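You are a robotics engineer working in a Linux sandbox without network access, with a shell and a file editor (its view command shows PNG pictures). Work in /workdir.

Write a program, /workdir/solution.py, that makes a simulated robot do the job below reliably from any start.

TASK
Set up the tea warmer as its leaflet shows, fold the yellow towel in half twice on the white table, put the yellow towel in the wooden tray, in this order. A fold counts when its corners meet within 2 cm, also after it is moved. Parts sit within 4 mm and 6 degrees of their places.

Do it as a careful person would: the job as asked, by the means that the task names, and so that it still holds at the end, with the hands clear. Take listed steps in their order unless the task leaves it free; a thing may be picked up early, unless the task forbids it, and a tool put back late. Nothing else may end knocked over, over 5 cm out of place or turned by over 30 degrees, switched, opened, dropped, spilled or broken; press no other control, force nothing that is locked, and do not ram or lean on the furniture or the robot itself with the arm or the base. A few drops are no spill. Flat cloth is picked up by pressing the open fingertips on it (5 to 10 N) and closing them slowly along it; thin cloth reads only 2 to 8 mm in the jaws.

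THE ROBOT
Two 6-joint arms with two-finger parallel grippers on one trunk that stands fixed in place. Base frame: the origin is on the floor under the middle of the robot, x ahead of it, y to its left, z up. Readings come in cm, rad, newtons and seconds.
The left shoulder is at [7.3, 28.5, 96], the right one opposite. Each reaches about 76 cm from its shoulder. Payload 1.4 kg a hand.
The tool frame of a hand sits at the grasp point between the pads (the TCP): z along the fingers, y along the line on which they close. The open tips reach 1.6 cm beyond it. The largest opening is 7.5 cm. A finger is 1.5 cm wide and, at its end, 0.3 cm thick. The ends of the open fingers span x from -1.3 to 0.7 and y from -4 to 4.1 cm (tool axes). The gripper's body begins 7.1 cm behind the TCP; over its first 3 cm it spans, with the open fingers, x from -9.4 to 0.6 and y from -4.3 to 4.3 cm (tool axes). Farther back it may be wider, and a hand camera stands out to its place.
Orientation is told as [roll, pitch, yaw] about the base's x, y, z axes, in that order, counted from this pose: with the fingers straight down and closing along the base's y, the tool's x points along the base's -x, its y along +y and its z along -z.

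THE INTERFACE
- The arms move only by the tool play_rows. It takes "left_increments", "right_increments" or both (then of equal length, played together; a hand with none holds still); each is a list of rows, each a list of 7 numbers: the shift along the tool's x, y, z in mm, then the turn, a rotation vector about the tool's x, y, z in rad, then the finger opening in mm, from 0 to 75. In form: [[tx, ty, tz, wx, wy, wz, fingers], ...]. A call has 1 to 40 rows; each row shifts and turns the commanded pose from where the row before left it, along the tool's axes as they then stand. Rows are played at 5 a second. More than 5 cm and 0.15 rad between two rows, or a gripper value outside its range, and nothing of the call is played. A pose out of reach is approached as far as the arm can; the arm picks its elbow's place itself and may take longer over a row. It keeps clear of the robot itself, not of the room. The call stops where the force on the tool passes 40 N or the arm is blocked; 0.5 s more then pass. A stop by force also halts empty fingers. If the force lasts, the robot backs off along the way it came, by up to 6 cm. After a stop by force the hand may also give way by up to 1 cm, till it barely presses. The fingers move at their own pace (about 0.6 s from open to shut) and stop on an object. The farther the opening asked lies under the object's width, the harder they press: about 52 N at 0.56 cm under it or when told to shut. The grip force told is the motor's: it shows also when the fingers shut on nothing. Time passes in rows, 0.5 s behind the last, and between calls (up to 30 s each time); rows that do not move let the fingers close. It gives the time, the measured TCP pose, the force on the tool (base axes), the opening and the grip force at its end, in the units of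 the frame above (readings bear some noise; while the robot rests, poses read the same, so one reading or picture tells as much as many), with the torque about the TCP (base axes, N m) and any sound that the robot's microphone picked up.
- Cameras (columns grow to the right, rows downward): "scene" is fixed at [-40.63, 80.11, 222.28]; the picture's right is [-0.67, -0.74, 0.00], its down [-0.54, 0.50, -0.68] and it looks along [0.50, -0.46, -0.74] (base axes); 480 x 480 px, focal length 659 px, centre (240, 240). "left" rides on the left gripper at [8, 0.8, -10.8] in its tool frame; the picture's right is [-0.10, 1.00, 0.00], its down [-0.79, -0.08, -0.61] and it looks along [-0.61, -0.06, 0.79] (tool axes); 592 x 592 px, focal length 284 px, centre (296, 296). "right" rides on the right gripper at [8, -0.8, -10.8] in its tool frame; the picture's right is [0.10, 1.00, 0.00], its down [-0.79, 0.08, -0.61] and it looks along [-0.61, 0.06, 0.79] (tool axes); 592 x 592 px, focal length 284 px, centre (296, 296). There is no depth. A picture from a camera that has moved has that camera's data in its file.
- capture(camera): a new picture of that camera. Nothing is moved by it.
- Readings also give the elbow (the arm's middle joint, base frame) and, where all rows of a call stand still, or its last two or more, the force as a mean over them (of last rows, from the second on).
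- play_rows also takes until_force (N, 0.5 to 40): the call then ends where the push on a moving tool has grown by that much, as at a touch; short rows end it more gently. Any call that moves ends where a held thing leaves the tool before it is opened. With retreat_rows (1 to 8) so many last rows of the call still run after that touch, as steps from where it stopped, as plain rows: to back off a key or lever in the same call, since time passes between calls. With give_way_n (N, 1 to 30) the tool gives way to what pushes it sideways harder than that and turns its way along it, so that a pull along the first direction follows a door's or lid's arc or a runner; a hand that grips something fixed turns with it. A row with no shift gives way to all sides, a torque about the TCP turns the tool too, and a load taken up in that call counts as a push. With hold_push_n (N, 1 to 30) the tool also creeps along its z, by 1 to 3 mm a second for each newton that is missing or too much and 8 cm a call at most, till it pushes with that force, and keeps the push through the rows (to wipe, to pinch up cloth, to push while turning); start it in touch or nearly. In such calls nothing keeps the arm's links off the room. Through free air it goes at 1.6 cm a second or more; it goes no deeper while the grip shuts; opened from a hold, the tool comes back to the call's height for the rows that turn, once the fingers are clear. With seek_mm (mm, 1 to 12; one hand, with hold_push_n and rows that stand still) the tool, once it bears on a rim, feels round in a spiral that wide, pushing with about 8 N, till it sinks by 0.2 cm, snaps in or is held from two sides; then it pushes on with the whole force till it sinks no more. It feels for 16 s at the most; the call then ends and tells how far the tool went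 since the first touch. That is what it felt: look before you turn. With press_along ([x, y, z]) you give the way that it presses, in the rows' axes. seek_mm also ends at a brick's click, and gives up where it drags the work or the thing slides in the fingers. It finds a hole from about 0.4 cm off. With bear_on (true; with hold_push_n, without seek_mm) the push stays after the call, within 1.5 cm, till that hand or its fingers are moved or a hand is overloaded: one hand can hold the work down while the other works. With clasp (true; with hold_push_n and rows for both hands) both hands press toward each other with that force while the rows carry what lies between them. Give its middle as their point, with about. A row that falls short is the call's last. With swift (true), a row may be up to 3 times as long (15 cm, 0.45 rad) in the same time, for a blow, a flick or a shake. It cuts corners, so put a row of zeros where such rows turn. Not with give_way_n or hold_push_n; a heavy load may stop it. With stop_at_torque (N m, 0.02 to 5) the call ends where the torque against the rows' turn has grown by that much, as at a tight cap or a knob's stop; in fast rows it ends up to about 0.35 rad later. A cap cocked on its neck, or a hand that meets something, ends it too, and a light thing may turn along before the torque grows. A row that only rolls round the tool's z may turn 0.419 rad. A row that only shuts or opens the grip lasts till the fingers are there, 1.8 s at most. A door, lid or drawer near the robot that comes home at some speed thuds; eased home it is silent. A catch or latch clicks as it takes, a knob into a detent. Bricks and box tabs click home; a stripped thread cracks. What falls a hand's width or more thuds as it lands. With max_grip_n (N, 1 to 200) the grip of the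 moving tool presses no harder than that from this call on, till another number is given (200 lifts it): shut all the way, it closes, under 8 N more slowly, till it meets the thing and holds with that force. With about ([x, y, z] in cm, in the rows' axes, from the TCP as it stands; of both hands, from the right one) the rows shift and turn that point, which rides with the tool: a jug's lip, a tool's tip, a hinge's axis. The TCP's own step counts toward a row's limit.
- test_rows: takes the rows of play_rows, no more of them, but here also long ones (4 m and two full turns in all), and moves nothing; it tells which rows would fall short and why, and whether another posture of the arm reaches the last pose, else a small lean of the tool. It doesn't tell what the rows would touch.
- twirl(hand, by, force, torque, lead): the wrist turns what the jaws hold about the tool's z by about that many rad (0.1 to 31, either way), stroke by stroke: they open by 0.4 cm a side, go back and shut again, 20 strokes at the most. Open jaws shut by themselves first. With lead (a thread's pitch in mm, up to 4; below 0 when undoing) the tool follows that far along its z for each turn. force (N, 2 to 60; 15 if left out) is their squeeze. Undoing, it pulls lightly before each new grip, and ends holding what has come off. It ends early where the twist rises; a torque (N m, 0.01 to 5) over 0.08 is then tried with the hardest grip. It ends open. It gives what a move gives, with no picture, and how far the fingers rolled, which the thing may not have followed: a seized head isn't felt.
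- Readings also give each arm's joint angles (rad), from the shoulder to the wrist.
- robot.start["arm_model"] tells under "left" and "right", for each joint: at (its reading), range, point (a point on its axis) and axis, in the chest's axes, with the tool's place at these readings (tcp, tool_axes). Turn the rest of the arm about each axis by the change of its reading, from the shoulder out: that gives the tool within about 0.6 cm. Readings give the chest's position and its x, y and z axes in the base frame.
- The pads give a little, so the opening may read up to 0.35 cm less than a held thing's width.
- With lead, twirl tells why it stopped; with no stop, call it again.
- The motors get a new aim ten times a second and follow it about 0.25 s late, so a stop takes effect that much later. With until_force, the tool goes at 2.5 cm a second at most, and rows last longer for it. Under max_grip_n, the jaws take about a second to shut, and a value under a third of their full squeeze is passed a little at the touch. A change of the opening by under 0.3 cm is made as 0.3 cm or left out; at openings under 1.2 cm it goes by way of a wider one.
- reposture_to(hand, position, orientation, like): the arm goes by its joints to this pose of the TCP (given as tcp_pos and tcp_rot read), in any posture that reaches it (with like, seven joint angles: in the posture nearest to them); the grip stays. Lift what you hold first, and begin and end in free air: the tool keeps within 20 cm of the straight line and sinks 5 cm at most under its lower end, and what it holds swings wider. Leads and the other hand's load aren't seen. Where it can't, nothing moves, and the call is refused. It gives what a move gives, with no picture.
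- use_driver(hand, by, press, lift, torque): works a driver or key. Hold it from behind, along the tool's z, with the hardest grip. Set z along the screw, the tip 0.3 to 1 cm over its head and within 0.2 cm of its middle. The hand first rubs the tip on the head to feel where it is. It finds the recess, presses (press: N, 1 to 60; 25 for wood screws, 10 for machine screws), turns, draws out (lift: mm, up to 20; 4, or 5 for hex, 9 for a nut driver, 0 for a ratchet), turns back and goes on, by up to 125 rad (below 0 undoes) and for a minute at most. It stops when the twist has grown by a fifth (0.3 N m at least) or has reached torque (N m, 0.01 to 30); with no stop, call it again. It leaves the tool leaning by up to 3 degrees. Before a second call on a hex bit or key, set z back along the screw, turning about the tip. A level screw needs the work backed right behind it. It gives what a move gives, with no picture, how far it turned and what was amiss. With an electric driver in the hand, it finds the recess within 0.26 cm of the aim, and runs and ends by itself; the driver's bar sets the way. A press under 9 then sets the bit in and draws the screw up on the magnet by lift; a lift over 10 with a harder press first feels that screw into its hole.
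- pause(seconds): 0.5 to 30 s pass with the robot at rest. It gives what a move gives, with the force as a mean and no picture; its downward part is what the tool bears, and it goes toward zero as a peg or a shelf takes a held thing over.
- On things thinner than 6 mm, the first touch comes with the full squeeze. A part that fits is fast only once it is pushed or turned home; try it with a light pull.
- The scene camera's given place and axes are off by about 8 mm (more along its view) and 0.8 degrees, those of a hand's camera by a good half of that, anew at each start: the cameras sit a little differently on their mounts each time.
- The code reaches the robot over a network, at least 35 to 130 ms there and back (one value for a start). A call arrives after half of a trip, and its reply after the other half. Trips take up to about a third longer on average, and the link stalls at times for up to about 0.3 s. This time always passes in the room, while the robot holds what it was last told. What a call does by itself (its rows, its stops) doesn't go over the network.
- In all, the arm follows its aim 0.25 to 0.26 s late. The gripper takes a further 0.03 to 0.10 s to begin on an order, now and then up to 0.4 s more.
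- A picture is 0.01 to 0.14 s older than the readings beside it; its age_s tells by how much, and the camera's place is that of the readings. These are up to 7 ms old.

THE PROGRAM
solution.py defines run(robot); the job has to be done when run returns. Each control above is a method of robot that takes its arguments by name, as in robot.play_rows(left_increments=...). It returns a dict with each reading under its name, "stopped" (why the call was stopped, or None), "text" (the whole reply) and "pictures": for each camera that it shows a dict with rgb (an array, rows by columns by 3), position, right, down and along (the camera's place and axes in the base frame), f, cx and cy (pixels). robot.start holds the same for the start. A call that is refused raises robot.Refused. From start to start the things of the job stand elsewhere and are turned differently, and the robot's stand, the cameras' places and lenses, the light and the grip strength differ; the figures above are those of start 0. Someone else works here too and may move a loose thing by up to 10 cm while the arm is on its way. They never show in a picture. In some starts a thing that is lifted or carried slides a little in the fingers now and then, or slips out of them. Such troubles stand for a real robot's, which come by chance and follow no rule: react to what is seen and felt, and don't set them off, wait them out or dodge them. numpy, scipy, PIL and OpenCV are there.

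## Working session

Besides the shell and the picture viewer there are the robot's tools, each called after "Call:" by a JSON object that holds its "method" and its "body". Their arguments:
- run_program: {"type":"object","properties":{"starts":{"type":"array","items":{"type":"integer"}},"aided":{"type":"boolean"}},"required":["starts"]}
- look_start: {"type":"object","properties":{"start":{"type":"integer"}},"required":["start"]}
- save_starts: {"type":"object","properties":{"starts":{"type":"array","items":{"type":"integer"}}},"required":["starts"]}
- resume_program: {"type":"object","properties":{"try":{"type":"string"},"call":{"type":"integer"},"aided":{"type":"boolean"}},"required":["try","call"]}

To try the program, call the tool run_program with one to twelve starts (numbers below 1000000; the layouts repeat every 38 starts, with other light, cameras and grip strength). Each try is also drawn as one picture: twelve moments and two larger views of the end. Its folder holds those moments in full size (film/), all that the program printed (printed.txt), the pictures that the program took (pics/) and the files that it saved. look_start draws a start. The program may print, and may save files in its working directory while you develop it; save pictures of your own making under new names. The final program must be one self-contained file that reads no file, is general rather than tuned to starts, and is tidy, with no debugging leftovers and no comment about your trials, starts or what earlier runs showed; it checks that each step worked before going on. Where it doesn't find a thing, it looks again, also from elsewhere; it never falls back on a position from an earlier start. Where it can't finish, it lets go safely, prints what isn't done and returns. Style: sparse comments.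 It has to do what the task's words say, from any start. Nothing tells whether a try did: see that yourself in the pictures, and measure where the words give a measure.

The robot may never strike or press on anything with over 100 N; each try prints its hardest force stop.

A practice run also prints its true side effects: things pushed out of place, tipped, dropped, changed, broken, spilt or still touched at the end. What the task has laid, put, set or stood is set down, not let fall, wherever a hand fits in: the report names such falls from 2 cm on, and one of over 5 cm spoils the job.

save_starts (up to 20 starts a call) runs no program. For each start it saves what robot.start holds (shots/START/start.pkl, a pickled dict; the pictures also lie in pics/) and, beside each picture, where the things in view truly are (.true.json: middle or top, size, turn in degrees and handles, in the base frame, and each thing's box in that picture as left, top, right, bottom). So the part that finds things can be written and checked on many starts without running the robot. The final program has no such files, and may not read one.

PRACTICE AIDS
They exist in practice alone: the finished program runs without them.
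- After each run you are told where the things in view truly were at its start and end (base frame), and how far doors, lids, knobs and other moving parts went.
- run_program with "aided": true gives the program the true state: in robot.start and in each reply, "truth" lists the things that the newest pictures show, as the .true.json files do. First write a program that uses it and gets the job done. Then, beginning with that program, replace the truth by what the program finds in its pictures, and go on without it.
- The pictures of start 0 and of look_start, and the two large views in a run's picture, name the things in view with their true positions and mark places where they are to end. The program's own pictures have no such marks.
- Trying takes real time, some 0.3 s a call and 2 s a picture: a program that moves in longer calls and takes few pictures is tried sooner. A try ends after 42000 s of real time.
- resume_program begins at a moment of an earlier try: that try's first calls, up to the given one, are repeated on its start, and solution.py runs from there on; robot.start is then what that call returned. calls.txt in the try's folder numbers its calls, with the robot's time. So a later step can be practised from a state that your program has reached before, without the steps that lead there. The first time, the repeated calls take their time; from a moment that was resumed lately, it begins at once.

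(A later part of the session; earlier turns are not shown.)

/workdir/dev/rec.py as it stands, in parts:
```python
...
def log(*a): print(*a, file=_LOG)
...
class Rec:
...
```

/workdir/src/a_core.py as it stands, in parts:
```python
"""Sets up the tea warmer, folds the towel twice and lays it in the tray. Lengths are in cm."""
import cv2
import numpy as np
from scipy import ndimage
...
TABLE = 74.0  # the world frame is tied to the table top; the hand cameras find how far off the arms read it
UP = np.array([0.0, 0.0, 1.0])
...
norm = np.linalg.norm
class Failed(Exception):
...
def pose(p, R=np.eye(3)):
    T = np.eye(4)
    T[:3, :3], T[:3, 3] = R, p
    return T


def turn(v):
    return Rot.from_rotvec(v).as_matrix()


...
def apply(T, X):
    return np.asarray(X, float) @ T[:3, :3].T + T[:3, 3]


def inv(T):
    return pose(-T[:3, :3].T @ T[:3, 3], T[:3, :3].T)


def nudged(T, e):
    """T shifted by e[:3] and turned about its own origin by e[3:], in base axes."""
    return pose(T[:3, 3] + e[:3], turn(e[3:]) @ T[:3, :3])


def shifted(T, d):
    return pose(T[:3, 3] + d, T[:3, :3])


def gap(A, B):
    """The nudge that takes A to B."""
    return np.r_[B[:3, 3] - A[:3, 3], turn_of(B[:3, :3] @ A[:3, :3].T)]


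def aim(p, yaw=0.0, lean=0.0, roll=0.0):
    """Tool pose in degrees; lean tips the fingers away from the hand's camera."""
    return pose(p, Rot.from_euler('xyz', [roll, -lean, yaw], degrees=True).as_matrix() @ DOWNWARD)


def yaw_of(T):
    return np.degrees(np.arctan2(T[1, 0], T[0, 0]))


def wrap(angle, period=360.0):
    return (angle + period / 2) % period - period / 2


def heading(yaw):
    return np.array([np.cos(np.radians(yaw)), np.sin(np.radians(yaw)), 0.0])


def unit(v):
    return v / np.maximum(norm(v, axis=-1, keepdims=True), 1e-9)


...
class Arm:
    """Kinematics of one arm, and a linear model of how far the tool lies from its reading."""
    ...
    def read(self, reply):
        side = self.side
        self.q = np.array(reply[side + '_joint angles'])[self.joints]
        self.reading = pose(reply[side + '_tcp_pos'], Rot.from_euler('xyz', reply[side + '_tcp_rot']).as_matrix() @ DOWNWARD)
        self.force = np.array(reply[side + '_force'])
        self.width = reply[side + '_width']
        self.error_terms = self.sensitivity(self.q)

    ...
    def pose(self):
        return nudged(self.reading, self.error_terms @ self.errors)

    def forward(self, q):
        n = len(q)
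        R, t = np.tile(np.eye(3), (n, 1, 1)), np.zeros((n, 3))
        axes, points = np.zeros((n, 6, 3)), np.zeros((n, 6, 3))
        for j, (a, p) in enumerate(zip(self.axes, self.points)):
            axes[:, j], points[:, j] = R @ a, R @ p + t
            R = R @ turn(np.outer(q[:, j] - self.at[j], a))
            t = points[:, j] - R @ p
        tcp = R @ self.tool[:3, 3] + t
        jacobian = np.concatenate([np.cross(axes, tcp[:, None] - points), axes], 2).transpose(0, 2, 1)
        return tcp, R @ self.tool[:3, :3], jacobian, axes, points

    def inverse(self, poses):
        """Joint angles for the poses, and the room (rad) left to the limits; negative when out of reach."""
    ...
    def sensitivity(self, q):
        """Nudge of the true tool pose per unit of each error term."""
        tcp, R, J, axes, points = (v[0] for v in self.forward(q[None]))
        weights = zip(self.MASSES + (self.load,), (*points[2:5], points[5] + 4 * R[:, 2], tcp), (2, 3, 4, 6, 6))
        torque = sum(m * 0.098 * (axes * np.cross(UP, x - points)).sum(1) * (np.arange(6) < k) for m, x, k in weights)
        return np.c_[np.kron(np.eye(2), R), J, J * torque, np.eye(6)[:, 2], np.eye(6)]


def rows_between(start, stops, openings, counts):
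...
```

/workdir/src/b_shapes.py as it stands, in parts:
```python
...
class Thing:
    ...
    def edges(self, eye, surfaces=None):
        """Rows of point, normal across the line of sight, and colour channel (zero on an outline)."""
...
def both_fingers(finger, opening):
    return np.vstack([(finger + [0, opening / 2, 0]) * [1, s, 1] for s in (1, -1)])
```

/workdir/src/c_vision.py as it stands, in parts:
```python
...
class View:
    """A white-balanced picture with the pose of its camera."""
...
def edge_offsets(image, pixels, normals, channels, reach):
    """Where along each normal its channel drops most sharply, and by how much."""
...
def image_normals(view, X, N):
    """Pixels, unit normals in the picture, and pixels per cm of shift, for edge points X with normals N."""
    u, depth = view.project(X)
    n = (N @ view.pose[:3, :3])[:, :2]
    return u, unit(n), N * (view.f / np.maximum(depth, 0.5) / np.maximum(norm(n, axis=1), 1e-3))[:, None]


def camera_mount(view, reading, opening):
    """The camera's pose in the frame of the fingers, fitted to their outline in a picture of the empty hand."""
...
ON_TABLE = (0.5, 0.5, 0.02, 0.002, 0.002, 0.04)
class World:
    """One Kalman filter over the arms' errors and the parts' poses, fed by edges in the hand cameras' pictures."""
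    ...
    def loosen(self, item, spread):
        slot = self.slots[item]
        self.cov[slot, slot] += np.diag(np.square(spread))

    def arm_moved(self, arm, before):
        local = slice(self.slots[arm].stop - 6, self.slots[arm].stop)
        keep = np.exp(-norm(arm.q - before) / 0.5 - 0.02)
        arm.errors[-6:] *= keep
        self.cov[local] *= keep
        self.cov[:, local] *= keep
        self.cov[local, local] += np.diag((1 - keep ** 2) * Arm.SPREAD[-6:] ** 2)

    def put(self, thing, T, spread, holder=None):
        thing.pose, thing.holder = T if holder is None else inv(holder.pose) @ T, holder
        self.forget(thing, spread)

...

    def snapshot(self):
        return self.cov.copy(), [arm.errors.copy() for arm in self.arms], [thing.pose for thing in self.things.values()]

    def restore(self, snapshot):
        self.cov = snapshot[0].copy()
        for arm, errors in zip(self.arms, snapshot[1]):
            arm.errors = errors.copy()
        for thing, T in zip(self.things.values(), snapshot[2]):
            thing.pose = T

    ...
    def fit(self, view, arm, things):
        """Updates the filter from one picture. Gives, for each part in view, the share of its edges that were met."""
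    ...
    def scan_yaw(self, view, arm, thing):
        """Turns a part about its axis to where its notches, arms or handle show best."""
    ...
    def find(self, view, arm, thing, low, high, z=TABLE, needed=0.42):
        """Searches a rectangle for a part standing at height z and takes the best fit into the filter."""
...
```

```bash
cd /workdir; python - <<'E'
p='/workdir/src/a_core.py'; s=open(p).read()
s=s.replace("""    def forward(self, q):""","""    def persistence(self, q):
        \"\"\"The share of the leftover error at the present posture that also holds at q.\"\"\"
        return np.exp(-norm(q - self.q) / 0.5 - 0.02)

    def commands(self, poses):
        \"\"\"The readings at which the tool truly has these poses.\"\"\"
        postures = self.inverse([nudged(T, -self.error_terms @ self.errors) for T in poses])[0]
        return [nudged(T, -self.sensitivity(q) @ np.r_[self.errors[:-6], self.errors[-6:] * self.persistence(q)])
                for T, q in zip(poses, postures)]

    def room(self, poses):
        return self.inverse([nudged(T, -self.error_terms @ self.errors) for T in poses])[1]

    def bearing(self, p):
        x, y = p[:2] - self.points[0, :2]
        return np.degrees(np.arctan2(y, x))

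    def within_reach(self, poses):
        \"\"\"The poses, leant outward as far as the arm needs.\"\"\"
        poses = list(poses)
        for _ in range(8):
            short = np.flatnonzero(self.room(poses) < 0.04)
            for i in short:
                poses[i] = nudged(poses[i], np.r_[0, 0, 0, heading(self.bearing(poses[i][:3, 3]) - 90) * 0.08])
            if not len(short):
                break
        return poses

    def forward(self, q):""")
s=s.replace("""def aim(p,""","""def raised(T, dz):
    return shifted(T, UP * dz)


def between(A, B, step=2.5):
    g = gap(A, B)
    n = int(max(norm(g[:3]) / step, norm(g[3:]) / 0.2)) + 1
    return [nudged(A, g * (i + 1) / n) for i in range(n)]


def aim(p,""")
s=s.replace("""def wrap(angle""","""def hand_yaw(T):
    return np.degrees(np.arctan2(-T[0, 1], T[1, 1]))


def tilt_of(T):
    return np.degrees(np.arccos(min(1.0, T[2, 2])))


def wrap(angle""")
open(p,'w').write(s)
p='/workdir/src/c_vision.py'; s=open(p).read()
s=s.replace("keep = np.exp(-norm(arm.q - before) / 0.5 - 0.02)","keep = arm.persistence(before)")
s=s.replace("""    def snapshot(self):""","""    def clearance(self, poses, opening, skip=(), held=None, fingers=COARSE_FINGER):
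        \"\"\"For each pose of a hand, how far it and what it holds stay from the parts.\"\"\"
        clouds = [both_fingers(fingers, opening), HAND_BODY] + ([apply(held.pose, held.tree.data[::5])] if held else [])
        slack = np.concatenate([np.full(len(cloud), s) for cloud, s in zip(clouds, (0.1, 0.6, 0.2))])
        T = np.array(poses)
        X = np.vstack(clouds) @ T[:, :3, :3].transpose(0, 2, 1) + T[:, None, :3, 3]
        room = np.where(slack > 0.5, X[..., 2] - TABLE - 1, 3.0)
        for thing in self.known():
            if thing.holder is None and thing not in skip:
                Y = apply(inv(thing.pose), X)
                near = (Y[..., 2] < thing.height + 3) & (norm(Y[..., :2], axis=2) < thing.radius + 3)
                distance = thing.tree.query(Y[near], distance_upper_bound=3.6)[0]
                room[near] = np.minimum(room[near], distance - np.broadcast_to(slack, near.shape)[near])
        return room.min(1)

    def snapshot(self):""")
open(p,'w').write(s)
E
cat > src/d_motion.py <<'E'


# ---------------------------------------------------------------- moving and looking

class Worker:
    def __init__(self, robot):
        self.robot = robot
        self.left, self.right = self.arms = [Arm(robot.start, side) for side in ('left', 'right')]
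        self.world = World(self.arms)
        self.things = self.world.things

    def play(self, rows, **options):
        reply = self.robot.play_rows(**{arm.side + '_increments': r for arm, r in rows.items()}, **options)
        for arm in self.arms:
            before = arm.q
            arm.read(reply)
            if arm in rows:
                self.world.arm_moved(arm, before)
        return reply['stopped']

    def follow(self, paths, speed=4.0, **options):
        """Moves each arm through its list of poses, all in step. Gives the reason if the move was stopped."""
        paths = {arm: arm.commands(path) for arm, path in paths.items()}
        lengths = [[max(norm(g[:3]) / speed, norm(g[3:]) / min(0.12, 0.05 * speed)) for g in map(gap, [arm.reading] + path, path)]
                   for arm, path in paths.items()]
        counts = np.max(lengths, axis=0).astype(int) + 1
        rows = {arm: rows_between(arm.reading, path, [arm.opening] * len(path), counts) for arm, path in paths.items()}
        for first in range(0, counts.sum(), 40):
            stopped = self.play({arm: r[first:first + 40] for arm, r in rows.items()}, **options)
            if stopped:
                return stopped
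        return None

    def move(self, arm, T, speed=2.0, **options):
        return self.follow({arm: [T]}, speed, **options)

    def settle(self, arm, T, tolerance=0.08, speed=2.0):
        for _ in range(4):
            self.move(arm, T, speed)
            miss = gap(arm.pose, T)
            if norm(miss[:3]) < tolerance and norm(miss[3:]) < 0.1 * tolerance:
                return

    def jaws(self, arm, *openings, **options):
        arm.opening = openings[-1]
        return self.play({arm: [[0, 0, 0, 0, 0, 0, float(10 * w)] for w in openings]}, **options)

    def travel(self, arm, T, held=None):
        """Goes up, across and down to T, no higher than needed to pass the parts."""
        start, opening = arm.pose, max(arm.opening, arm.width)
        for height in max(start[2, 3], T[2, 3]) + np.arange(0, 24, 1.5):
            over = [raised(start, height - start[2, 3]), raised(T, height - T[2, 3])]
            across = arm.within_reach(over[:1] + between(*over))
            if self.world.clearance(across, opening, held=held).min() > 1.0:
                break
        path = across[:1] + across[2:-1:2] + across[-1:] + [T]
        stopped = self.follow({arm: path}, 2.5 if held else 4.9)
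        log('   travel', arm.side, T[:3, 3], round(hand_yaw(T)), 'height', round(height, 1), 'miss', gap(arm.pose, T)[:3])
        return stopped

    def picture(self, arm):
        view = View(self.robot.capture(camera=arm.side)['pictures'][arm.side], arm.white)
        arm.white = view.white
        if arm.mount is None:
            mount, quality = camera_mount(view, arm.reading, arm.width)
            log('   mount', arm.side, mount[:3, 3], quality)
            arm.mount = mount
        view.pose = arm.pose @ arm.mount
        return view

    def look(self, arm, *watched):
        """Fits all known parts in a new picture. Watched parts may have shifted a little."""
        world, view = self.world, self.picture(arm)
        for thing in watched:
            free = thing.holder is not None
            world.loosen(thing, (0.15, 0.15, 0.1 * free) + (0.015 * free * (thing.name != 'ball'),) * 2 + (0.015 * bool(thing.symmetry),))
        before = world.snapshot()
        view.met = world.fit(view, arm, world.known())
        view.lost = [thing for thing, share in view.met.items() if share < 0.4]
        if view.lost:
            world.restore(before)
            view.met = world.fit(view, arm, [thing for thing in world.known() if thing not in view.lost])
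        debug_look(self, arm, view)
        return view

    def viewpoint(self, arm, target, distance=24.0, yaw=0.0):
        """A pose from which the hand's camera sees the target clear of the fingers."""
        ahead = apply(arm.mount, distance * unit(np.array([0.0, -0.5, 1.0])))
        choices = [(y, lean) for y in range(-75, 76, 15) for lean in range(0, 46, 5)]
        poses = [aim(target - aim(0, y, lean)[:3, :3] @ ahead, y, lean) for y, lean in choices]
        cost = np.array([abs(y - yaw) / 4 + abs(lean - 5) for y, lean in choices], float)
        cost += 1000 * (arm.room(poses) < 0.05) + 500 * (np.array(poses)[:, 0, 3] < 22)
        order = np.argsort(cost)[:30]
        cost[order] += 300 * (self.world.clearance([poses[i] for i in order], 7.5) < 1.5)
        return poses[order[cost[order].argmin()]]

    def park(self, arm):
        self.travel(arm, aim((27, arm.sign * 40, 99), 0, 10))
E
cat > src/e_tea.py <<'E'


# ---------------------------------------------------------------- the tea warmer

# part: what it goes on, height of its place over that, gripped width, fingertip height on it, spare opening, grip force
Step = namedtuple('Step', 'base seat width tip spare force')
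STEPS = {
    'tealight': Step('warmer', 0.6, 3.8, 0.7, 1.4, 14),
    'grate': Step('warmer', 4.2, 4.64, 0.25, 1.2, 35),
    'teapot': Step('warmer', 5.38, 6.56, 8.1, 0.94, 45),
    'ginger': Step('teapot', 0.5, 2.14, 0.7, 1.4, 10),
    'infuser': Step('teapot', 3.0, 6.4, 5.4, 1.1, 20),
    'ball': Step('infuser', 0.15, 3.2, 1.1, 1.3, 7),
    'lid': Step('infuser', 5.2, 2.24, 2.55, 1.6, 25),
}
SEARCH_POSES = [(36, -36, 99, 0, 15), (28, -42, 97, -10, 5), (30, -22, 96, 15, 8), (44, -46, 96, -20, 25),
                (27, -58, 96, -25, 5), (44, -22, 96, 20, 25), (24, -28, 95, 0, 0), (28, -6, 95, 30, 8),
                (42, -60, 94, -35, 25), (42, -6, 94, 35, 25)]
FINGERTIP = np.array([0.65, 0.0, 1.57])


def grip_pose(origin, step, yaw, lean):
    tip = origin + UP * step.tip - heading(yaw) * max(0.15, 0.65 * (1 - lean / 35))
    return aim(tip - aim(0, yaw, lean)[:3, :3] @ FINGERTIP, yaw, lean)


class TeaWarmer:
    def __init__(self, worker):
        self.worker, self.world, self.things, self.arm = worker, worker.world, worker.things, worker.right
        self.wanted = [self.things[name] for name in ('teapot', 'warmer', 'grate', 'lid', 'tealight', 'ball', 'infuser', 'ginger')]
        self.placed = []

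    def missing(self):
        return [thing for thing in self.wanted if thing.pose is None]

    def search(self, view):
        for thing in self.missing():
            warmer = self.things['warmer']
            far = 72 if warmer.pose is None else min(72, warmer.pose[0, 3] + 13)
            if self.world.find(view, self.arm, thing, (18, -78), (far, 14), TABLE + 0.4 * (thing.name == 'ball')):
                if thing.name == 'ball' and self.things['dish'].pose is None:
                    self.world.put(self.things['dish'], raised(thing.pose, -0.4), ON_TABLE)

    def look(self, *watched):
        """Takes a picture; loose parts that are no longer where they were are searched for anew."""
        view = self.worker.look(self.arm, *watched)
        for thing in view.lost:
            loose = thing in self.wanted and thing.holder is None and thing not in self.placed
            if loose and (thing in watched or len(view.edges_before[thing]) > 40):
                log('   LOST', thing.name)
                thing.pose = None
        self.search(view)
        return view

    def survey(self, least=0):
        for count, (x, y, z, yaw, lean) in enumerate(SEARCH_POSES * 2):
            if count >= least and not self.missing():
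                return
            self.worker.travel(self.arm, aim((x, y, z - 4 * (count >= len(SEARCH_POSES))), yaw, lean))
            self.look()
        if self.missing():
            raise Failed('cannot find the ' + ', '.join(thing.name for thing in self.missing()))

    def study(self, thing, yaws):
        """Close views that settle how a part is turned."""
        for yaw in yaws:
            self.survey()
            self.worker.travel(self.arm, self.worker.viewpoint(self.arm, thing.pose[:3, 3] + 5 * UP, 22 if thing.name == 'warmer' else 26, yaw))
            view = self.look(thing)
            if thing.pose is not None:
                seen, score = self.world.scan_yaw(view, self.arm, thing)
                log('   study', thing.name, round(yaw_of(thing.pose), 1), seen, round(score, 2))
                if abs(wrap(seen - yaw_of(thing.pose), thing.symmetry)) > 3 and score > 0.4:
                    self.world.put(thing, pose(thing.pose[:3, 3], turn(UP * np.radians(seen))), ON_TABLE)
                    self.world.fit(view, self.arm, self.world.known())

    def goal(self, thing):
        step = STEPS[thing.name]
        return self.things[step.base].pose[:3, 3] + UP * step.seat

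    def drop(self, T, opening):
        """How far above T the fingers have to stay to be clear of what they reach into."""
        heights = np.arange(0, 7, 0.1)
        blocked = self.world.clearance([raised(T, h) for h in heights], opening, [self.thing], fingers=FINGER[::3]) < 0.08
        return heights[blocked].max() + 0.1 if blocked.any() else 0.0

    def plan(self, thing):
        """Chooses the hand's yaw for picking, its yaw for placing and its lean."""
        arm, step, origin = self.arm, STEPS[thing.name], thing.pose[:3, 3]
        base_yaw, own_yaw = yaw_of(self.things['warmer'].pose), yaw_of(thing.pose)
        free_yaws = np.arange(-90.0, 91, 10)
        picks = wrap(own_yaw + 45, 90) + np.array([-90, 0, 90]) if thing.name == 'grate' else free_yaws

        def merits(at, yaws, lean, opening, skip, lift):
            poses = [grip_pose(at, step, yaw, lean) for yaw in yaws]
            room = np.minimum(arm.room(poses), arm.room([raised(T, lift) for T in poses]) + 0.03)
            clear = np.min([self.world.clearance([raised(T, h) for T in poses], opening, skip) for h in (0, 2, 4)], axis=0)
            camera_x = np.array([apply(T, (10.6, 0, -12))[0] for T in poses])
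            return (np.minimum(clear, 1.5) + 6 * np.minimum(clear - 0.5, 0) + 4 * np.minimum(room, 0.2) - 20 * (room < 0.03)
                    - abs(yaws - arm.bearing(at) / 2) / 150 - np.maximum(0, PLATFORM_EDGE - camera_x))

        options, goal = [], self.goal(thing)
        for lean in range(0, 41, 5):
            pick = merits(origin, picks, lean, step.width + step.spare, [thing], 4)
            for yaw, merit in zip(picks, pick):
                options.append((merit - abs(lean - 18) / 30, yaw, lean))
        options.sort(reverse=True)
        best, known = (-np.inf, None), {}
        for merit, yaw, lean in options[:40]:
            if thing.symmetry:
                yaws = wrap(yaw + base_yaw - own_yaw, 90) + np.array([-90, 0, 90])
            else:
                yaws = free_yaws
            key = lean, round(yaws[0])
            if key not in known:
                deep = goal + UP * {'ginger': 3.5, 'ball': 2.5}.get(thing.name, 0)
                known[key] = merits(deep, yaws, lean, step.width + 0.6, [thing, *self.placed, self.things['warmer']], 5)
            place = known[key] - abs(yaws - yaw) / 300
            if thing.name == 'teapot':
                place -= abs(wrap(own_yaw + yaws - yaw + 135)) / 100
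            if merit + place.max() > best[0]:
                best = merit + place.max(), (yaw, yaws[place.argmax()], lean)
        log('   plan', thing.name, round(best[0], 2), np.array(best[1]))
        return best[1]

    def pick(self, thing):
        """Grips and lifts the part. Gives the yaw planned for placing it, or None if it has to be tried anew."""
        worker, arm, step = self.worker, self.arm, STEPS[thing.name]
        self.survey()
        yaw, place_yaw, lean = self.plan(thing)
        planned = thing.pose
        arm.opening = min(7.5, step.width + step.spare)

        def target(height):
            turned = wrap(yaw_of(thing.pose) - yaw_of(planned)) if thing.symmetry else 0
            return raised(grip_pose(thing.pose[:3, 3], step, yaw + turned, lean), height)

        worker.travel(arm, arm.within_reach([target(6)])[0])
        for height in (2.2, 0.0, None):
            self.look(thing)
            if self.missing() or norm(thing.pose[:3, 3] - planned[:3, 3]) > 1.2:
                worker.move(arm, arm.within_reach([raised(arm.pose, 4)])[0])
                return None
            if height is not None:
                worker.settle(arm, target(height), 0.15 if height else 0.1, 1.0)
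        if norm(gap(arm.pose, target(0))[:3]) > 0.1:
            worker.settle(arm, target(0), 0.08)
        log('   at grip', gap(arm.pose, target(0))[:3])
        worker.jaws(arm, 0, 0, 0, max_grip_n=step.force)
        log('   gripped', arm.width)
        if abs(arm.width - step.width + 0.1) > 0.45:
            worker.jaws(arm, min(7.5, step.width + step.spare))
            worker.move(arm, raised(arm.pose, 4))
            return None
        rolls = 1e-3 if thing.name == 'ball' else 0.02
        self.world.put(thing, thing.pose, (0.12, 0.12, 0.12, rolls, rolls, 0.02), arm)
        thing.pose = shifted(thing.pose, [0, -apply(thing.pose, UP * step.tip)[1], 0])
        self.look(thing)
        arm.load = 0.35 * (thing.name == 'teapot')
        worker.move(arm, arm.within_reach([raised(arm.pose, 2.5)])[0], 0.8)
        return place_yaw

    def hand_for(self, thing, yaw, height):
        """The tool pose that holds the part level, that high over its place."""
        place, tool = thing.place, self.arm.pose
        level = turn(np.cross(place[:3, 2], UP)) if thing.name != 'ball' else np.eye(3)
        swing = yaw - hand_yaw(tool)
        if thing.symmetry:
            swing += wrap(yaw_of(self.things['warmer'].pose) - yaw_of(place) - swing, 90)
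        R = turn(UP * np.radians(swing)) @ level @ tool[:3, :3]
        return pose(self.goal(thing) + UP * height - R @ thing.pose[:3, 3], R)

    def offset(self, thing):
        d = thing.place[:3, 3] - self.goal(thing)
        turned = wrap(yaw_of(thing.place) - yaw_of(self.things['warmer'].pose), 90) if thing.symmetry else 0.0
        return np.r_[d, turned, tilt_of(thing.place)]

    def put_down(self, thing, yaw):
        worker, arm, step = self.worker, self.arm, STEPS[thing.name]
        base = self.things[step.base]
        self.thing = thing
        self.look(thing)
        entry = max(0.0, base.height - step.seat)
        near = {'tealight': 0.7}.get(thing.name, entry + 0.35)
        worker.travel(arm, arm.within_reach([self.hand_for(thing, yaw, entry + 2)])[0], thing)
        self.look(thing, base)
        worker.settle(arm, self.hand_for(thing, yaw, near + 0.5), 0.15, 1.0)
        for _ in range(4):
            self.look(thing)
            log('   hover', self.offset(thing))
            if norm(self.offset(thing)[:2]) < 0.06 and abs(self.offset(thing)[3]) < 0.5 and self.offset(thing)[2] < near + 0.2:
                break
            worker.settle(arm, self.hand_for(thing, yaw, near), 0.05)
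        opening = min(7.5, step.width + 0.6)
        drop = self.drop(self.hand_for(thing, yaw, 0), opening)
        log('   drop', drop)
        stopped = worker.move(arm, self.hand_for(thing, yaw, drop if drop else -0.15), 0.3, until_force=7)
        self.look(thing)
        log('   down', self.offset(thing), stopped)
        rest = pose(np.r_[thing.place[:2, 3], self.goal(thing)[2]], turn(UP * np.radians(yaw_of(thing.place))))
        worker.jaws(arm, opening, opening)
        arm.load = 0.0
        self.world.put(thing, rest, (0.2, 0.2, 0.1, 0.02, 0.02, 0.02))
        self.placed.append(thing)
        self.look(thing)
        log('   released', self.offset(thing))
        worker.move(arm, arm.within_reach([raised(arm.pose, entry - drop + 4)])[0], 1.0)
        self.look(thing)
        log('   PLACED', thing.name, self.offset(thing))

    def set_up(self):
        self.survey(3)
        self.study(self.things['warmer'], (-30, 30))
        for name in STEPS:
            thing = self.things[name]
            log('== step', name)
            if name == 'teapot':
                self.study(thing, (0,))
            for _ in range(4):
                yaw = self.pick(thing)
                if yaw is not None:
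                    self.put_down(thing, yaw)
                    break


PLATFORM_EDGE = 13.0
E
python - <<'E'
p='/workdir/src/d_motion.py'; s=open(p).read()
s=s.replace("        view.lost = [","        view.edges_before = view.edges\n        view.lost = [")
open(p,'w').write(s)
p='/workdir/src/a_core.py'; s=open(p).read()
s=s.replace('import cv2\n','from collections import namedtuple\n\nimport cv2\n',1)
open(p,'w').write(s)
E
cat >> dev/rec.py <<'E'
_NAMES={'green tea warmer':'warmer','tealight':'tealight','cross grate':'grate','green teapot':'teapot','ginger piece':'ginger','steel infuser':'infuser','blooming tea ball':'ball','green teapot lid':'lid'}
def _overlay(view):
    im = view.rgb[:400].copy()
    for th, E in view.edges_before.items():
        if th.pose is None: continue
        T = th.place; u, n, a = image_normals(view, apply(T, E[:, :3]), E[:, 3:6] @ T[:3, :3].T)
        e, b = edge_offsets(view.image, u, n, E[:, 6:], np.full(len(E), 3.)); ok = (b > .04) & (abs(e) < .6 + 1.5 * np.hypot(.35, .025 * norm(a, axis=1)))
        for q, k in zip(u, ok): cv2.circle(im, (int(q[0]), int(q[1])), 1, (0, 0, 255) if k else (255, 0, 0), -1)
    return im
def debug_look(worker, arm, view):
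    log('     met', ' '.join(f'{t.name[:5]}:{m:.2f}/{len(view.edges.get(t, []))}' for t, m in view.met.items()), 'lost' if view.lost else '', [t.name for t in view.lost] or '')
    cv2.imwrite(f'ov_{worker.robot.n:03d}.jpg', _overlay(view)[..., ::-1], [1, 88])
def log_truth(robot, worker):
    T = {_NAMES[n]: t for n, t in robot.truth.items() if n in _NAMES}
    if 'warmer' in T:
        w = np.array(T['warmer']['centre'])
        log('TRUTH', ' '.join(f"{n}:{(np.array(t['centre']) - w).round(1).tolist()} y{t['yaw']:.0f} t{t['tilt']}" for n, t in T.items()))
E
cat > dev/x2.py <<'E'
def run(robot):
    robot = Rec(robot)
    try:
        worker = Worker(robot)
        worker.park(worker.left)
        TeaWarmer(worker).set_up()
        robot.capture(camera='scene'); log_truth(robot, worker)
        worker.park(worker.right)
    except Exception:
        log(traceback.format_exc()); print(traceback.format_exc()[-300:])
E
cat > tools/build.sh <<'E'
#!/bin/sh
cd /workdir; cat src/*.py dev/rec.py dev/$1.py > solution.py; python -m pyflakes solution.py 2>/dev/null; python -m py_compile solution.py
E
chmod +x tools/build.sh; tools/build.sh x2
```

```text
(no output)
```

Call:
{"method": "run_program", "body": {"starts": [8], "aided": true}}

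```text
start 8: the program ran to its end; ended at 199 s after 178 calls; force stops 0; side effects: none; picture: runs/009_start8/film.png
truly, at the start (base frame, cm): green tea warmer middle [59.0, -29.5, 76.5], turned -45.0 degrees; tealight middle [46.9, -35.2, 74.8], turned -94.0 degrees; cross grate middle [44.0, -43.0, 74.6], turned -45.0 degrees; green teapot middle [59.1, -52.1, 78.4], turned -179.0 degrees; ginger piece middle [39.8, -36.9, 74.8], turned -99.0 degrees; steel infuser middle [58.0, -40.5, 77.0], turned -90.0 degrees; blooming tea ball middle [40.7, -27.6, 76.0], turned -101.0 degrees; green teapot lid middle [41.6, -58.0, 75.9], turned -88.0 degrees; yellow towel middle [56.5, -2.1, 74.1], its own corners [[40.4, 16.2, 74.2], [41.6, -20.0, 74.3], [71.7, -19.9, 74.1], [70.5, 16.4, 74.1]], 100% lying open; white table top [61.5, -13.0, 74.0], turned -90.0 degrees; towel tray top [57.9, 28.1, 74.5], turned 2.0 degrees; little dish middle [40.7, -27.6, 74.6], turned -101.0 degrees; wooden tray middle [57.9, 28.1, 75.2], turned 2.0 degrees
truly, at the end (base frame, cm): green tea warmer middle [59.0, -29.5, 76.5], turned -45.0 degrees; tealight middle [58.9, -29.5, 75.4], turned -54.0 degrees; cross grate middle [59.0, -29.5, 78.8], turned -45.0 degrees; green teapot middle [58.1, -68.8, 78.8], turned 169.0 degrees; ginger piece middle [39.7, -36.8, 74.8], turned -101.0 degrees; steel infuser middle [59.3, -46.5, 76.9], turned -150.0 degrees; blooming tea ball middle [40.7, -27.6, 76.0], turned -101.0 degrees; green teapot lid middle [41.6, -58.0, 75.9], turned -88.0 degrees; yellow towel middle [56.5, -2.1, 74.1], its own corners [[40.4, 16.2, 74.2], [41.6, -20.0, 74.3], [71.7, -19.9, 74.1], [70.5, 16.4, 74.1]], 100% lying open; white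 table top [61.5, -13.0, 74.0], turned -90.0 degrees; towel tray top [57.9, 28.1, 74.5], turned 2.0 degrees; little dish middle [40.7, -27.6, 74.6], turned -101.0 degrees; wooden tray middle [57.9, 28.1, 75.2], turned 2.0 degrees
, line 1061, in set_up
    yaw = self.pick(thing)
  File "solution.py", line 970, in pick
    self.survey()
    ~~~~~~~~~~~^^
  File "solution.py", line 903, in survey
    raise Failed('cannot find the ' + ', '.join(thing.name for thing in self.missing()))
<run_path>.Failed: cannot find the infuser
```

```bash
cd /workdir/runs/009_start8; grep -v "capture" dev.txt | cut -c1-200 | head -150
```

```text
  #1 t4 l n16 [26.9  39.95 99.13] [  0. -10.   0.] F [0.8, -1.8, 0.1] w 7.49 0.1    2.5s
   travel left [27. 40. 99.] 0 height 99.0 miss [ 0.1   0.05 -0.13]
  #2 t6 r n5 [ 36.   -35.92  99.  ] [  0. -15.   0.] F [0.3, -0.3, 0.0] w 7.49 0.0    1.1s
   travel right [ 36. -36.  99.] 0 height 99.0 miss [ 0.   -0.08  0.  ]
   mount right [  7.89  -0.64 -10.51] 0.9038461538461539
     met   
     cand teapot [ 55.75 -29.83  74.  ] 0.97 {'teapot': 0.48}
     cand teapot [ 57.98 -51.36  74.  ] 0.65 {'teapot': 0.86}
     cand warmer [ 57.79 -28.54  74.  ] 0.95 {'warmer': 0.95, 'teapot': 0.79}
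     cand lid [ 41.  -57.8  74. ] 0.97 {'warmer': 0.94, 'teapot': 0.82, 'lid': 1.0}
     cand tealight [ 45.8 -34.6  74. ] 0.99 {'warmer': 0.96, 'teapot': 0.82, 'lid': 1.0, 'tealight': 1.0}
     cand ball [ 39.4 -27.   74.4] 0.75 {'warmer': 0.94, 'teapot': 0.82, 'lid': 1.0, 'tealight': 1.0, 'ball': 1.0}
     cand infuser [ 57.  -39.8  74. ] 0.99 {'warmer': 0.95, 'teapot': 0.82, 'lid': 1.0, 'tealight': 1.0, 'ball': 1.0, 'infuser': 0.76}
     cand ginger [ 38.6 -36.6  74. ] 0.99 {'warmer': 0.94, 'teapot': 0.8, 'lid': 1.0, 'tealight': 1.0, 'ball': 1.0, 'ginger': 1.0, 'infuser': 0.79}
  #4 t11 r n6 [ 28.99 -42.77  96.48] [-1. -4. -8.] F [1.2, -0.5, 0.5] w 7.49 0.1    3.0s
   travel right [ 28. -42.  97.] -10 height 99.5 miss [ 0.15  0.09 -0.05]
     met warme:1.00/11 teapo:0.86/71 lid:1.00/27 teali:1.00/11 ball:1.00/25 ginge:1.00/18 infus:0.72/47  
     cand grate [ 43.  -42.2  74. ] 0.75 {'warmer': 1.0, 'grate': 1.0, 'teapot': 0.82, 'lid': 1.0, 'tealight': 1.0, 'ball': 1.0, 'ginger': 1.0, 'infuser': 0.72}
  #6 t14 r n7 [ 31.12 -21.93  95.75] [-1. -7. 19.] F [1.0, 0.5, 1.4] w 7.49 0.0    1.7s
   travel right [ 30. -22.  96.] 15 height 96.9 miss [-0.07 -0.01 -0.14]
     met warme:1.00/39 grate:0.99/140 teapo:0.58/53 teali:1.00/29 ball:1.00/27 ginge:1.00/23 infus:0.98/57  
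  #8 t17 r n10 [ 58.81 -29.47  89.24] [ -3. -18. -11.] F [-3.4, -0.9, -0.3] w 7.49 0.0    1.8s
   travel right [ 58.56 -28.49  90.62] -15 height 96.1 miss [-0.06  0.08  0.02]
     met warme:0.78/297 teapo:0.65/112 infus:1.00/149  
   study warmer 45.0 45.0 1.75
  #10 t20 r n10 [ 58.92 -29.21  90.21] [ -2. -18.  33.] F [0.0, 1.4, 0.9] w 7.49 0.0    1.8s
   travel right [ 58.38 -28.9   90.62] 30 height 90.6 miss [ 0.09 -0.04  0.2 ]
     met warme:0.80/293 infus:0.96/118  
   study warmer 45.0 45.0 1.7
== step tealight
   plan tealight 4.15 [-40.   0.  20.]
  #12 t24 r n14 [ 46.74 -35.27  82.23] [ -2. -19. -36.] F [-1.7, -0.9, 1.7] w 5.18 0.0    2.8s
   travel right [ 46.48 -34.47  82.4 ] -40 height 90.4 miss [-0.22 -0.11 -0.13]
     met warme:0.87/205 grate:1.00/182 teapo:0.53/32 lid:0.78/60 teali:1.00/49 ball:1.00/15 ginge:0.81/52 infus:0.87/55  
  #14 t26 r n4 [ 46.61 -35.33  78.4 ] [ -3. -19. -36.] F [-2.6, 0.2, -0.1] w 5.18 0.0    1.1s
  #15 t27 r n1 [ 46.59 -35.28  78.31] [ -3. -19. -36.] F [-0.2, 0.9, 0.6] w 5.18 0.0    0.5s
     met warme:0.93/160 grate:1.00/156 lid:0.61/33 teali:1.00/53 ball:1.00/37 ginge:0.82/55 infus:1.00/7 lost ['teapot']
  #17 t28 r n3 [ 46.81 -35.18  76.14] [ -3. -20. -36.] F [-1.8, 0.1, 1.0] w 5.18 0.0    1.0s
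  #18 t29 r n1 [ 46.83 -35.03  76.11] [ -3. -20. -36.] F [-0.1, -0.4, -0.2] w 5.18 0.1    0.5s
  #19 t30 r n1 [ 46.62 -35.09  76.09] [ -3. -19. -36.] F [1.0, -0.2, 0.1] w 5.18 0.0    0.5s
  #20 t31 r n1 [ 46.66 -35.04  76.09] [ -3. -19. -36.] F [0.1, 0.1, 0.4] w 5.18 0.0    0.6s
     met warme:0.86/86 grate:1.00/123 lid:0.50/24 teali:1.00/52 ball:1.00/52 ginge:0.82/62 lost ['teapot']
  #22 t32 r n1 [ 46.6  -35.04  76.08] [ -3. -19. -36.] F [0.3, 0.2, 0.6] w 5.18 0.0    0.7s
  #23 t32 r n1 [ 46.61 -35.01  76.15] [ -3. -19. -36.] F [-0.2, 0.1, -1.1] w 5.18 0.1    0.5s
  #24 t33 r n1 [ 46.77 -35.06  76.24] [ -3. -19. -36.] F [-0.4, -0.6, -0.6] w 5.18 0.1    0.5s
   at grip [-0.06  0.02 -0.01]
  #25 t36 r n3 [ 46.84 -35.03  76.47] [ -3. -19. -36.] F [0.0, -0.1, 0.2] w 3.68 12.5 {'max_grip_n': 14}   2.0s
   gripped 3.68
     met warme:0.96/103 grate:1.00/147 lid:0.57/23 teali:1.00/42 ball:1.00/47 ginge:0.88/59 lost ['teapot']
  #27 t37 r n4 [ 46.75 -35.06  78.58] [ -3. -19. -36.] F [-0.4, -0.6, 0.1] w 3.68 13.2    1.8s
     met warme:0.92/182 grate:1.00/151 lid:0.66/29 teali:1.00/42 ball:1.00/36 ginge:0.85/54 infus:1.00/12 lost ['teapot']
  #29 t40 r n9 [ 58.79 -29.64  84.15] [ -2. -20.   3.] F [-1.3, -0.1, 1.0] w 3.68 12.8    2.8s
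   travel right [ 58.8  -28.97  83.63] 0 height 83.6 miss [ 0.22  0.02 -0.71]
     met warme:0.76/274 teapo:0.56/25 teali:1.00/39 infus:0.97/190  
  #31 t42 r n6 [ 59.15 -29.55  78.37] [ -2. -19.   4.] F [0.9, -0.4, 0.1] w 3.68 12.2    1.9s
  #32 t43 r n1 [ 59.21 -29.52  78.25] [ -2. -19.   4.] F [-0.6, 0.1, 0.7] w 3.68 13.0    0.9s
  #33 t44 r n1 [ 59.15 -29.46  78.19] [ -2. -19.   4.] F [0.7, 0.6, -0.3] w 3.68 13.3    0.8s
     met warme:0.85/294 teali:1.00/41 infus:0.83/98  
   hover [ 0.14 -0.06  1.1   0.    0.24]
  #35 t44 r n1 [ 58.88 -29.63  77.41] [ -2. -19.   3.] F [-1.5, -0.6, 0.9] w 3.68 13.7    1.0s
  #36 t45 r n1 [ 58.86 -29.26  77.54] [ -2. -19.   3.] F [1.6, 0.1, -0.2] w 3.68 12.6    0.9s
  #37 t46 r n1 [ 59.1  -29.3   77.91] [ -2. -19.   3.] F [3.2, 0.6, -1.6] w 3.68 12.6    1.1s
  #38 t47 r n1 [ 59.   -29.43  77.75] [ -2. -19.   3.] F [1.4, 0.2, -1.3] w 3.68 12.2    0.9s
     met warme:0.87/281 teali:1.00/42 infus:0.89/90  
   hover [-0.    0.14  0.62  0.    0.4 ]
  #40 t48 r n1 [ 59.12 -29.53  77.7 ] [ -2. -20.   3.] F [3.2, 0.1, -0.9] w 3.68 12.5    0.9s
  #41 t49 r n1 [ 59.01 -29.53  77.71] [ -2. -20.   3.] F [1.9, 0.4, 0.2] w 3.68 12.3    0.8s
  #42 t50 r n1 [ 58.9  -29.59  77.82] [ -2. -20.   3.] F [1.4, 0.3, -1.0] w 3.68 12.8    0.9s
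  #43 t50 r n1 [ 58.9  -29.56  77.82] [ -2. -20.   3.] F [1.4, 0.9, -1.0] w 3.68 13.1    0.8s
     met warme:0.85/280 teali:1.00/42 infus:0.86/99  
   hover [-0.09  0.04  0.71  0.    0.07]
  #45 t51 r n1 [ 58.93 -29.62  77.82] [ -2. -20.   3.] F [-3.4, -0.3, 0.7] w 3.68 13.9    1.0s
  #46 t52 r n1 [ 59.03 -29.59  77.97] [ -2. -20.   3.] F [-1.7, 0.3, -0.5] w 3.68 12.9    0.8s
  #47 t53 r n1 [ 59.07 -29.64  78.  ] [ -2. -20.   3.] F [-0.1, 0.0, -0.1] w 3.68 13.0    1.0s
  #48 t54 r n1 [ 59.17 -29.63  77.96] [ -2. -20.   3.] F [0.0, 0.4, 0.7] w 3.68 12.4    0.9s
     met warme:0.90/288 teali:1.00/42 infus:0.91/93  
   hover [ 0.2  -0.    0.91  0.    0.29]
  #50 t55 r n1 [ 58.84 -29.66  77.51] [ -2. -19.   3.] F [-4.0, -0.4, 1.1] w 3.68 12.6    1.2s
  #51 t56 r n1 [ 59.07 -29.6   77.89] [ -2. -20.   3.] F [-1.8, -0.2, 0.5] w 3.68 13.3    0.8s
  #52 t56 r n1 [ 59.11 -29.62  77.9 ] [ -2. -20.   3.] F [-0.3, 0.2, -0.2] w 3.68 12.2    0.8s
  #53 t57 r n1 [ 58.89 -29.56  77.62] [ -2. -19.   3.] F [-3.8, 0.0, 1.0] w 3.68 12.9    0.8s
   drop 0.0
  #54 t60 r n3 [ 58.93 -29.64  77.09] [ -2. -19.   3.] F [-1.7, -1.0, 0.6] w 3.68 12.8 {'until_force': 7}   3.3s
     met warme:0.90/269 teali:1.00/41 infus:0.89/88  
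   down [-0.08 -0.    0.01  0.    0.46] None
  #56 t61 r n2 [ 59.03 -29.6   76.98] [ -2. -20.   3.] F [-2.3, 0.3, 0.4] w 4.38 0.0    1.3s
     met warme:0.91/277 teali:1.00/52 infus:0.92/88  
   released [-0.07 -0.02  0.02  0.    0.48]
  #58 t64 r n9 [ 59.11 -29.8   84.84] [ -2. -19.   3.] F [4.1, 0.4, 0.4] w 4.38 0.1    1.9s
     met warme:0.73/309 teapo:0.58/26 teali:1.00/51 infus:0.98/177  
   PLACED tealight [-0.06 -0.01  0.02  0.    0.45]
== step grate
   plan grate 4.47 [ 0.04 -0.03 20.  ]
  #60 t67 r n7 [ 43.99 -43.26  81.94] [ -2. -19.   3.] F [0.0, -0.6, 0.7] w 5.89 0.0    1.8s
   travel right [ 43.63 -42.53  81.93] 0 height 84.9 miss [-0.29  0.15 -0.3 ]
     met warme:0.94/82 grate:0.95/213 teapo:0.66/64 lid:0.93/57 ball:0.89/19 ginge:0.90/40 infus:0.74/66  
  #62 t68 r n5 [ 43.63 -42.94  77.92] [ -2. -18.   3.] F [-0.3, 0.3, 1.0] w 5.89 0.1    1.2s
  #63 t69 r n1 [ 43.79 -42.98  77.74] [ -2. -18.   3.] F [-1.7, 0.3, 0.2] w 5.89 0.0    0.6s
     met warme:1.00/23 grate:0.94/203 teapo:0.50/32 lid:0.97/32 ginge:0.91/45  
  #65 t71 r n3 [ 43.9  -43.01  75.83] [ -2. -19.   4.] F [0.3, 0.4, 0.4] w 5.89 0.0    0.9s
  #66 t71 r n1 [ 43.87 -42.96  75.78] [ -2. -19.   4.] F [0.4, 0.3, 0.7] w 5.89 0.0    0.5s
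     met warme:1.00/21 grate:0.93/193 lid:1.00/17 ginge:0.92/52 lost ['teapot']
  #68 t72 r n1 [ 43.79 -42.87  75.69] [ -2. -19.   4.] F [-1.2, -0.4, 0.1] w 5.89 0.0    0.7s
   at grip [ 0.01 -0.03  0.04]
  #69 t74 r n3 [ 43.78 -42.9   75.6 ] [ -2. -18.   3.] F [0.3, 0.6, 1.2] w 4.42 29.9 {'max_grip_n': 35}   2.0s
   gripped 4.42
     met warme:1.00/24 grate:0.91/164 lid:1.00/14 ginge:0.85/52 lost ['teapot']
  #71 t76 r n4 [ 43.39 -42.63  77.47] [ -1. -18.   3.] F [0.6, 0.0, -1.5] w 4.42 30.0    2.0s
     met warme:0.96/25 grate:1.00/162 teapo:0.56/25 lid:0.85/26 ginge:0.95/37  
  #73 t80 r n13 [ 58.75 -29.67  83.52] [ -2. -19.   3.] F [-1.3, -0.3, -0.6] w 4.42 30.0    4.3s
   travel right [ 58.65 -28.98  82.89] 0 height 84.4 miss [ 0.04  0.1  -0.79]
     met warme:0.85/192 grate:0.98/158 teali:1.00/49 infus:0.97/177 lost ['teapot']
  #75 t81 r n2 [ 58.9  -29.58  81.56] [ -2. -19.   3.] F [-0.2, -0.6, -0.3] w 4.42 30.3    1.4s
  #76 t82 r n1 [ 58.74 -29.52  81.48] [ -2. -19.   3.] F [-0.4, -0.1, -0.8] w 4.42 29.9    1.0s
     met warme:0.90/227 grate:0.99/162 teali:1.00/33 infus:1.00/148  
   hover [-0.05 -0.11  1.52 -0.25  0.27]
  #78 t82 r n1 [ 58.76 -29.42  81.12] [ -2. -19.   3.] F [-1.0, -0.1, -0.9] w 4.42 30.0    1.2s
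  #79 t83 r n1 [ 58.82 -29.42  81.01] [ -2. -19.   3.] F [0.8, 0.5, -0.1] w 4.42 30.4    0.9s
  #80 t84 r n1 [ 58.69 -29.43  80.81] [ -2. -19.   3.] F [1.0, 0.0, -0.6] w 4.42 30.1    0.8s
  #81 t85 r n1 [ 58.77 -29.53  80.98] [ -2. -19.   4.] F [5.2, 0.5, -0.9] w 4.42 30.4    0.8s
     met warme:0.91/263 grate:0.92/161 teali:1.00/33 infus:1.00/135  
   hover [-0.08  0.05  0.94  0.14  0.24]
  #83 t86 r n1 [ 58.76 -29.41  81.07] [ -2. -19.   4.] F [-4.5, 0.1, -0.2] w 4.42 29.7    1.0s
  #84 t87 r n1 [ 58.83 -29.61  81.2 ] [ -2. -19.   4.] F [-0.4, 0.3, -0.9] w 4.42 29.6    0.9s
  #85 t88 r n1 [ 58.9  -29.62  81.19] [ -2. -19.   3.] F [4.7, 0.7, -1.2] w 4.42 29.8    0.9s
  #86 t88 r n1 [ 58.87 -29.56  81.12] [ -2. -19.   3.] F [1.5, 0.9, -1.1] w 4.42 29.9    0.8s
     met warme:0.90/239 grate:0.91/162 teali:1.00/35 infus:1.00/133  
   hover [0.1  0.04 1.14 0.08 0.27]
  #88 t89 r n1 [ 58.91 -29.62  81.43] [ -2. -19.   3.] F [2.3, 1.0, -1.2] w 4.42 30.0    1.1s
  #89 t90 r n1 [ 58.76 -29.69  81.03] [ -2. -19.   3.] F [3.1, 0.1, -1.7] w 4.42 30.0    1.0s
  #90 t91 r n1 [ 58.64 -29.53  80.9 ] [ -2. -19.   3.] F [0.7, -0.7, -1.0] w 4.42 29.7    1.2s
  #91 t92 r n1 [ 58.87 -29.53  81.3 ] [ -2. -19.   3.] F [-1.1, 0.5, -0.5] w 4.42 30.1    1.0s
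     met warme:0.90/237 grate:0.98/161 teali:1.00/37 infus:0.99/148  
   hover [ 0.07 -0.03  1.32 -0.    0.36]
  #93 t93 r n1 [ 58.85 -29.57  81.17] [ -2. -19.   3.] F [-0.9, 0.1, -0.7] w 4.42 30.2    1.1s
  #94 t94 r n1 [ 58.82 -29.43  81.31] [ -2. -19.   4.] F [-4.9, 0.5, 0.1] w 4.42 30.5    1.3s
  #95 t94 r n1 [ 58.89 -29.55  81.29] [ -2. -19.   3.] F [-0.4, -0.9, -1.3] w 4.42 30.0    1.0s
  #96 t96 r n1 [ 58.76 -29.46  80.93] [ -2. -19.   3.] F [-3.6, -0.8, -0.9] w 4.42 29.8    1.2s
   drop 0.0
  #97 t98 r n4 [ 58.85 -29.55  80.13] [ -2. -19.   3.] F [1.4, -0.2, -0.7] w 4.42 30.2 {'until_force': 7}   2.4s
     met warme:0.88/290 grate:0.94/149 teali:1.00/27 infus:0.93/125  
   down [ 0.04 -0.01  0.16 -0.18  0.21] None
  #99 t99 r n2 [ 58.99 -29.52  80.06] [ -2. -19.   3.] F [0.3, 0.1, -0.5] w 5.22 0.1    1.0s
     met warme:0.86/289 grate:0.87/144 teali:1.00/26 infus:0.95/123  
   released [ 0.05 -0.01 -0.03 -0.26  0.31]
  #101 t101 r n5 [ 59.01 -29.56  84.41] [ -2. -19.   3.] F [-3.1, -0.4, -0.4] w 5.22 0.1    1.1s
     met warme:0.76/295 grate:0.85/200 teapo:0.50/18 teali:1.00/26 infus:0.97/178  
   PLACED grate [ 0.03 -0.02 -0.02 -0.37  0.35]
== step teapot
  #103 t103 r n8 [ 55.42 -52.04  94.04] [ -2. -24.   3.] F [3.7, -1.3, 0.2] w 5.22 0.0    1.7s
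```

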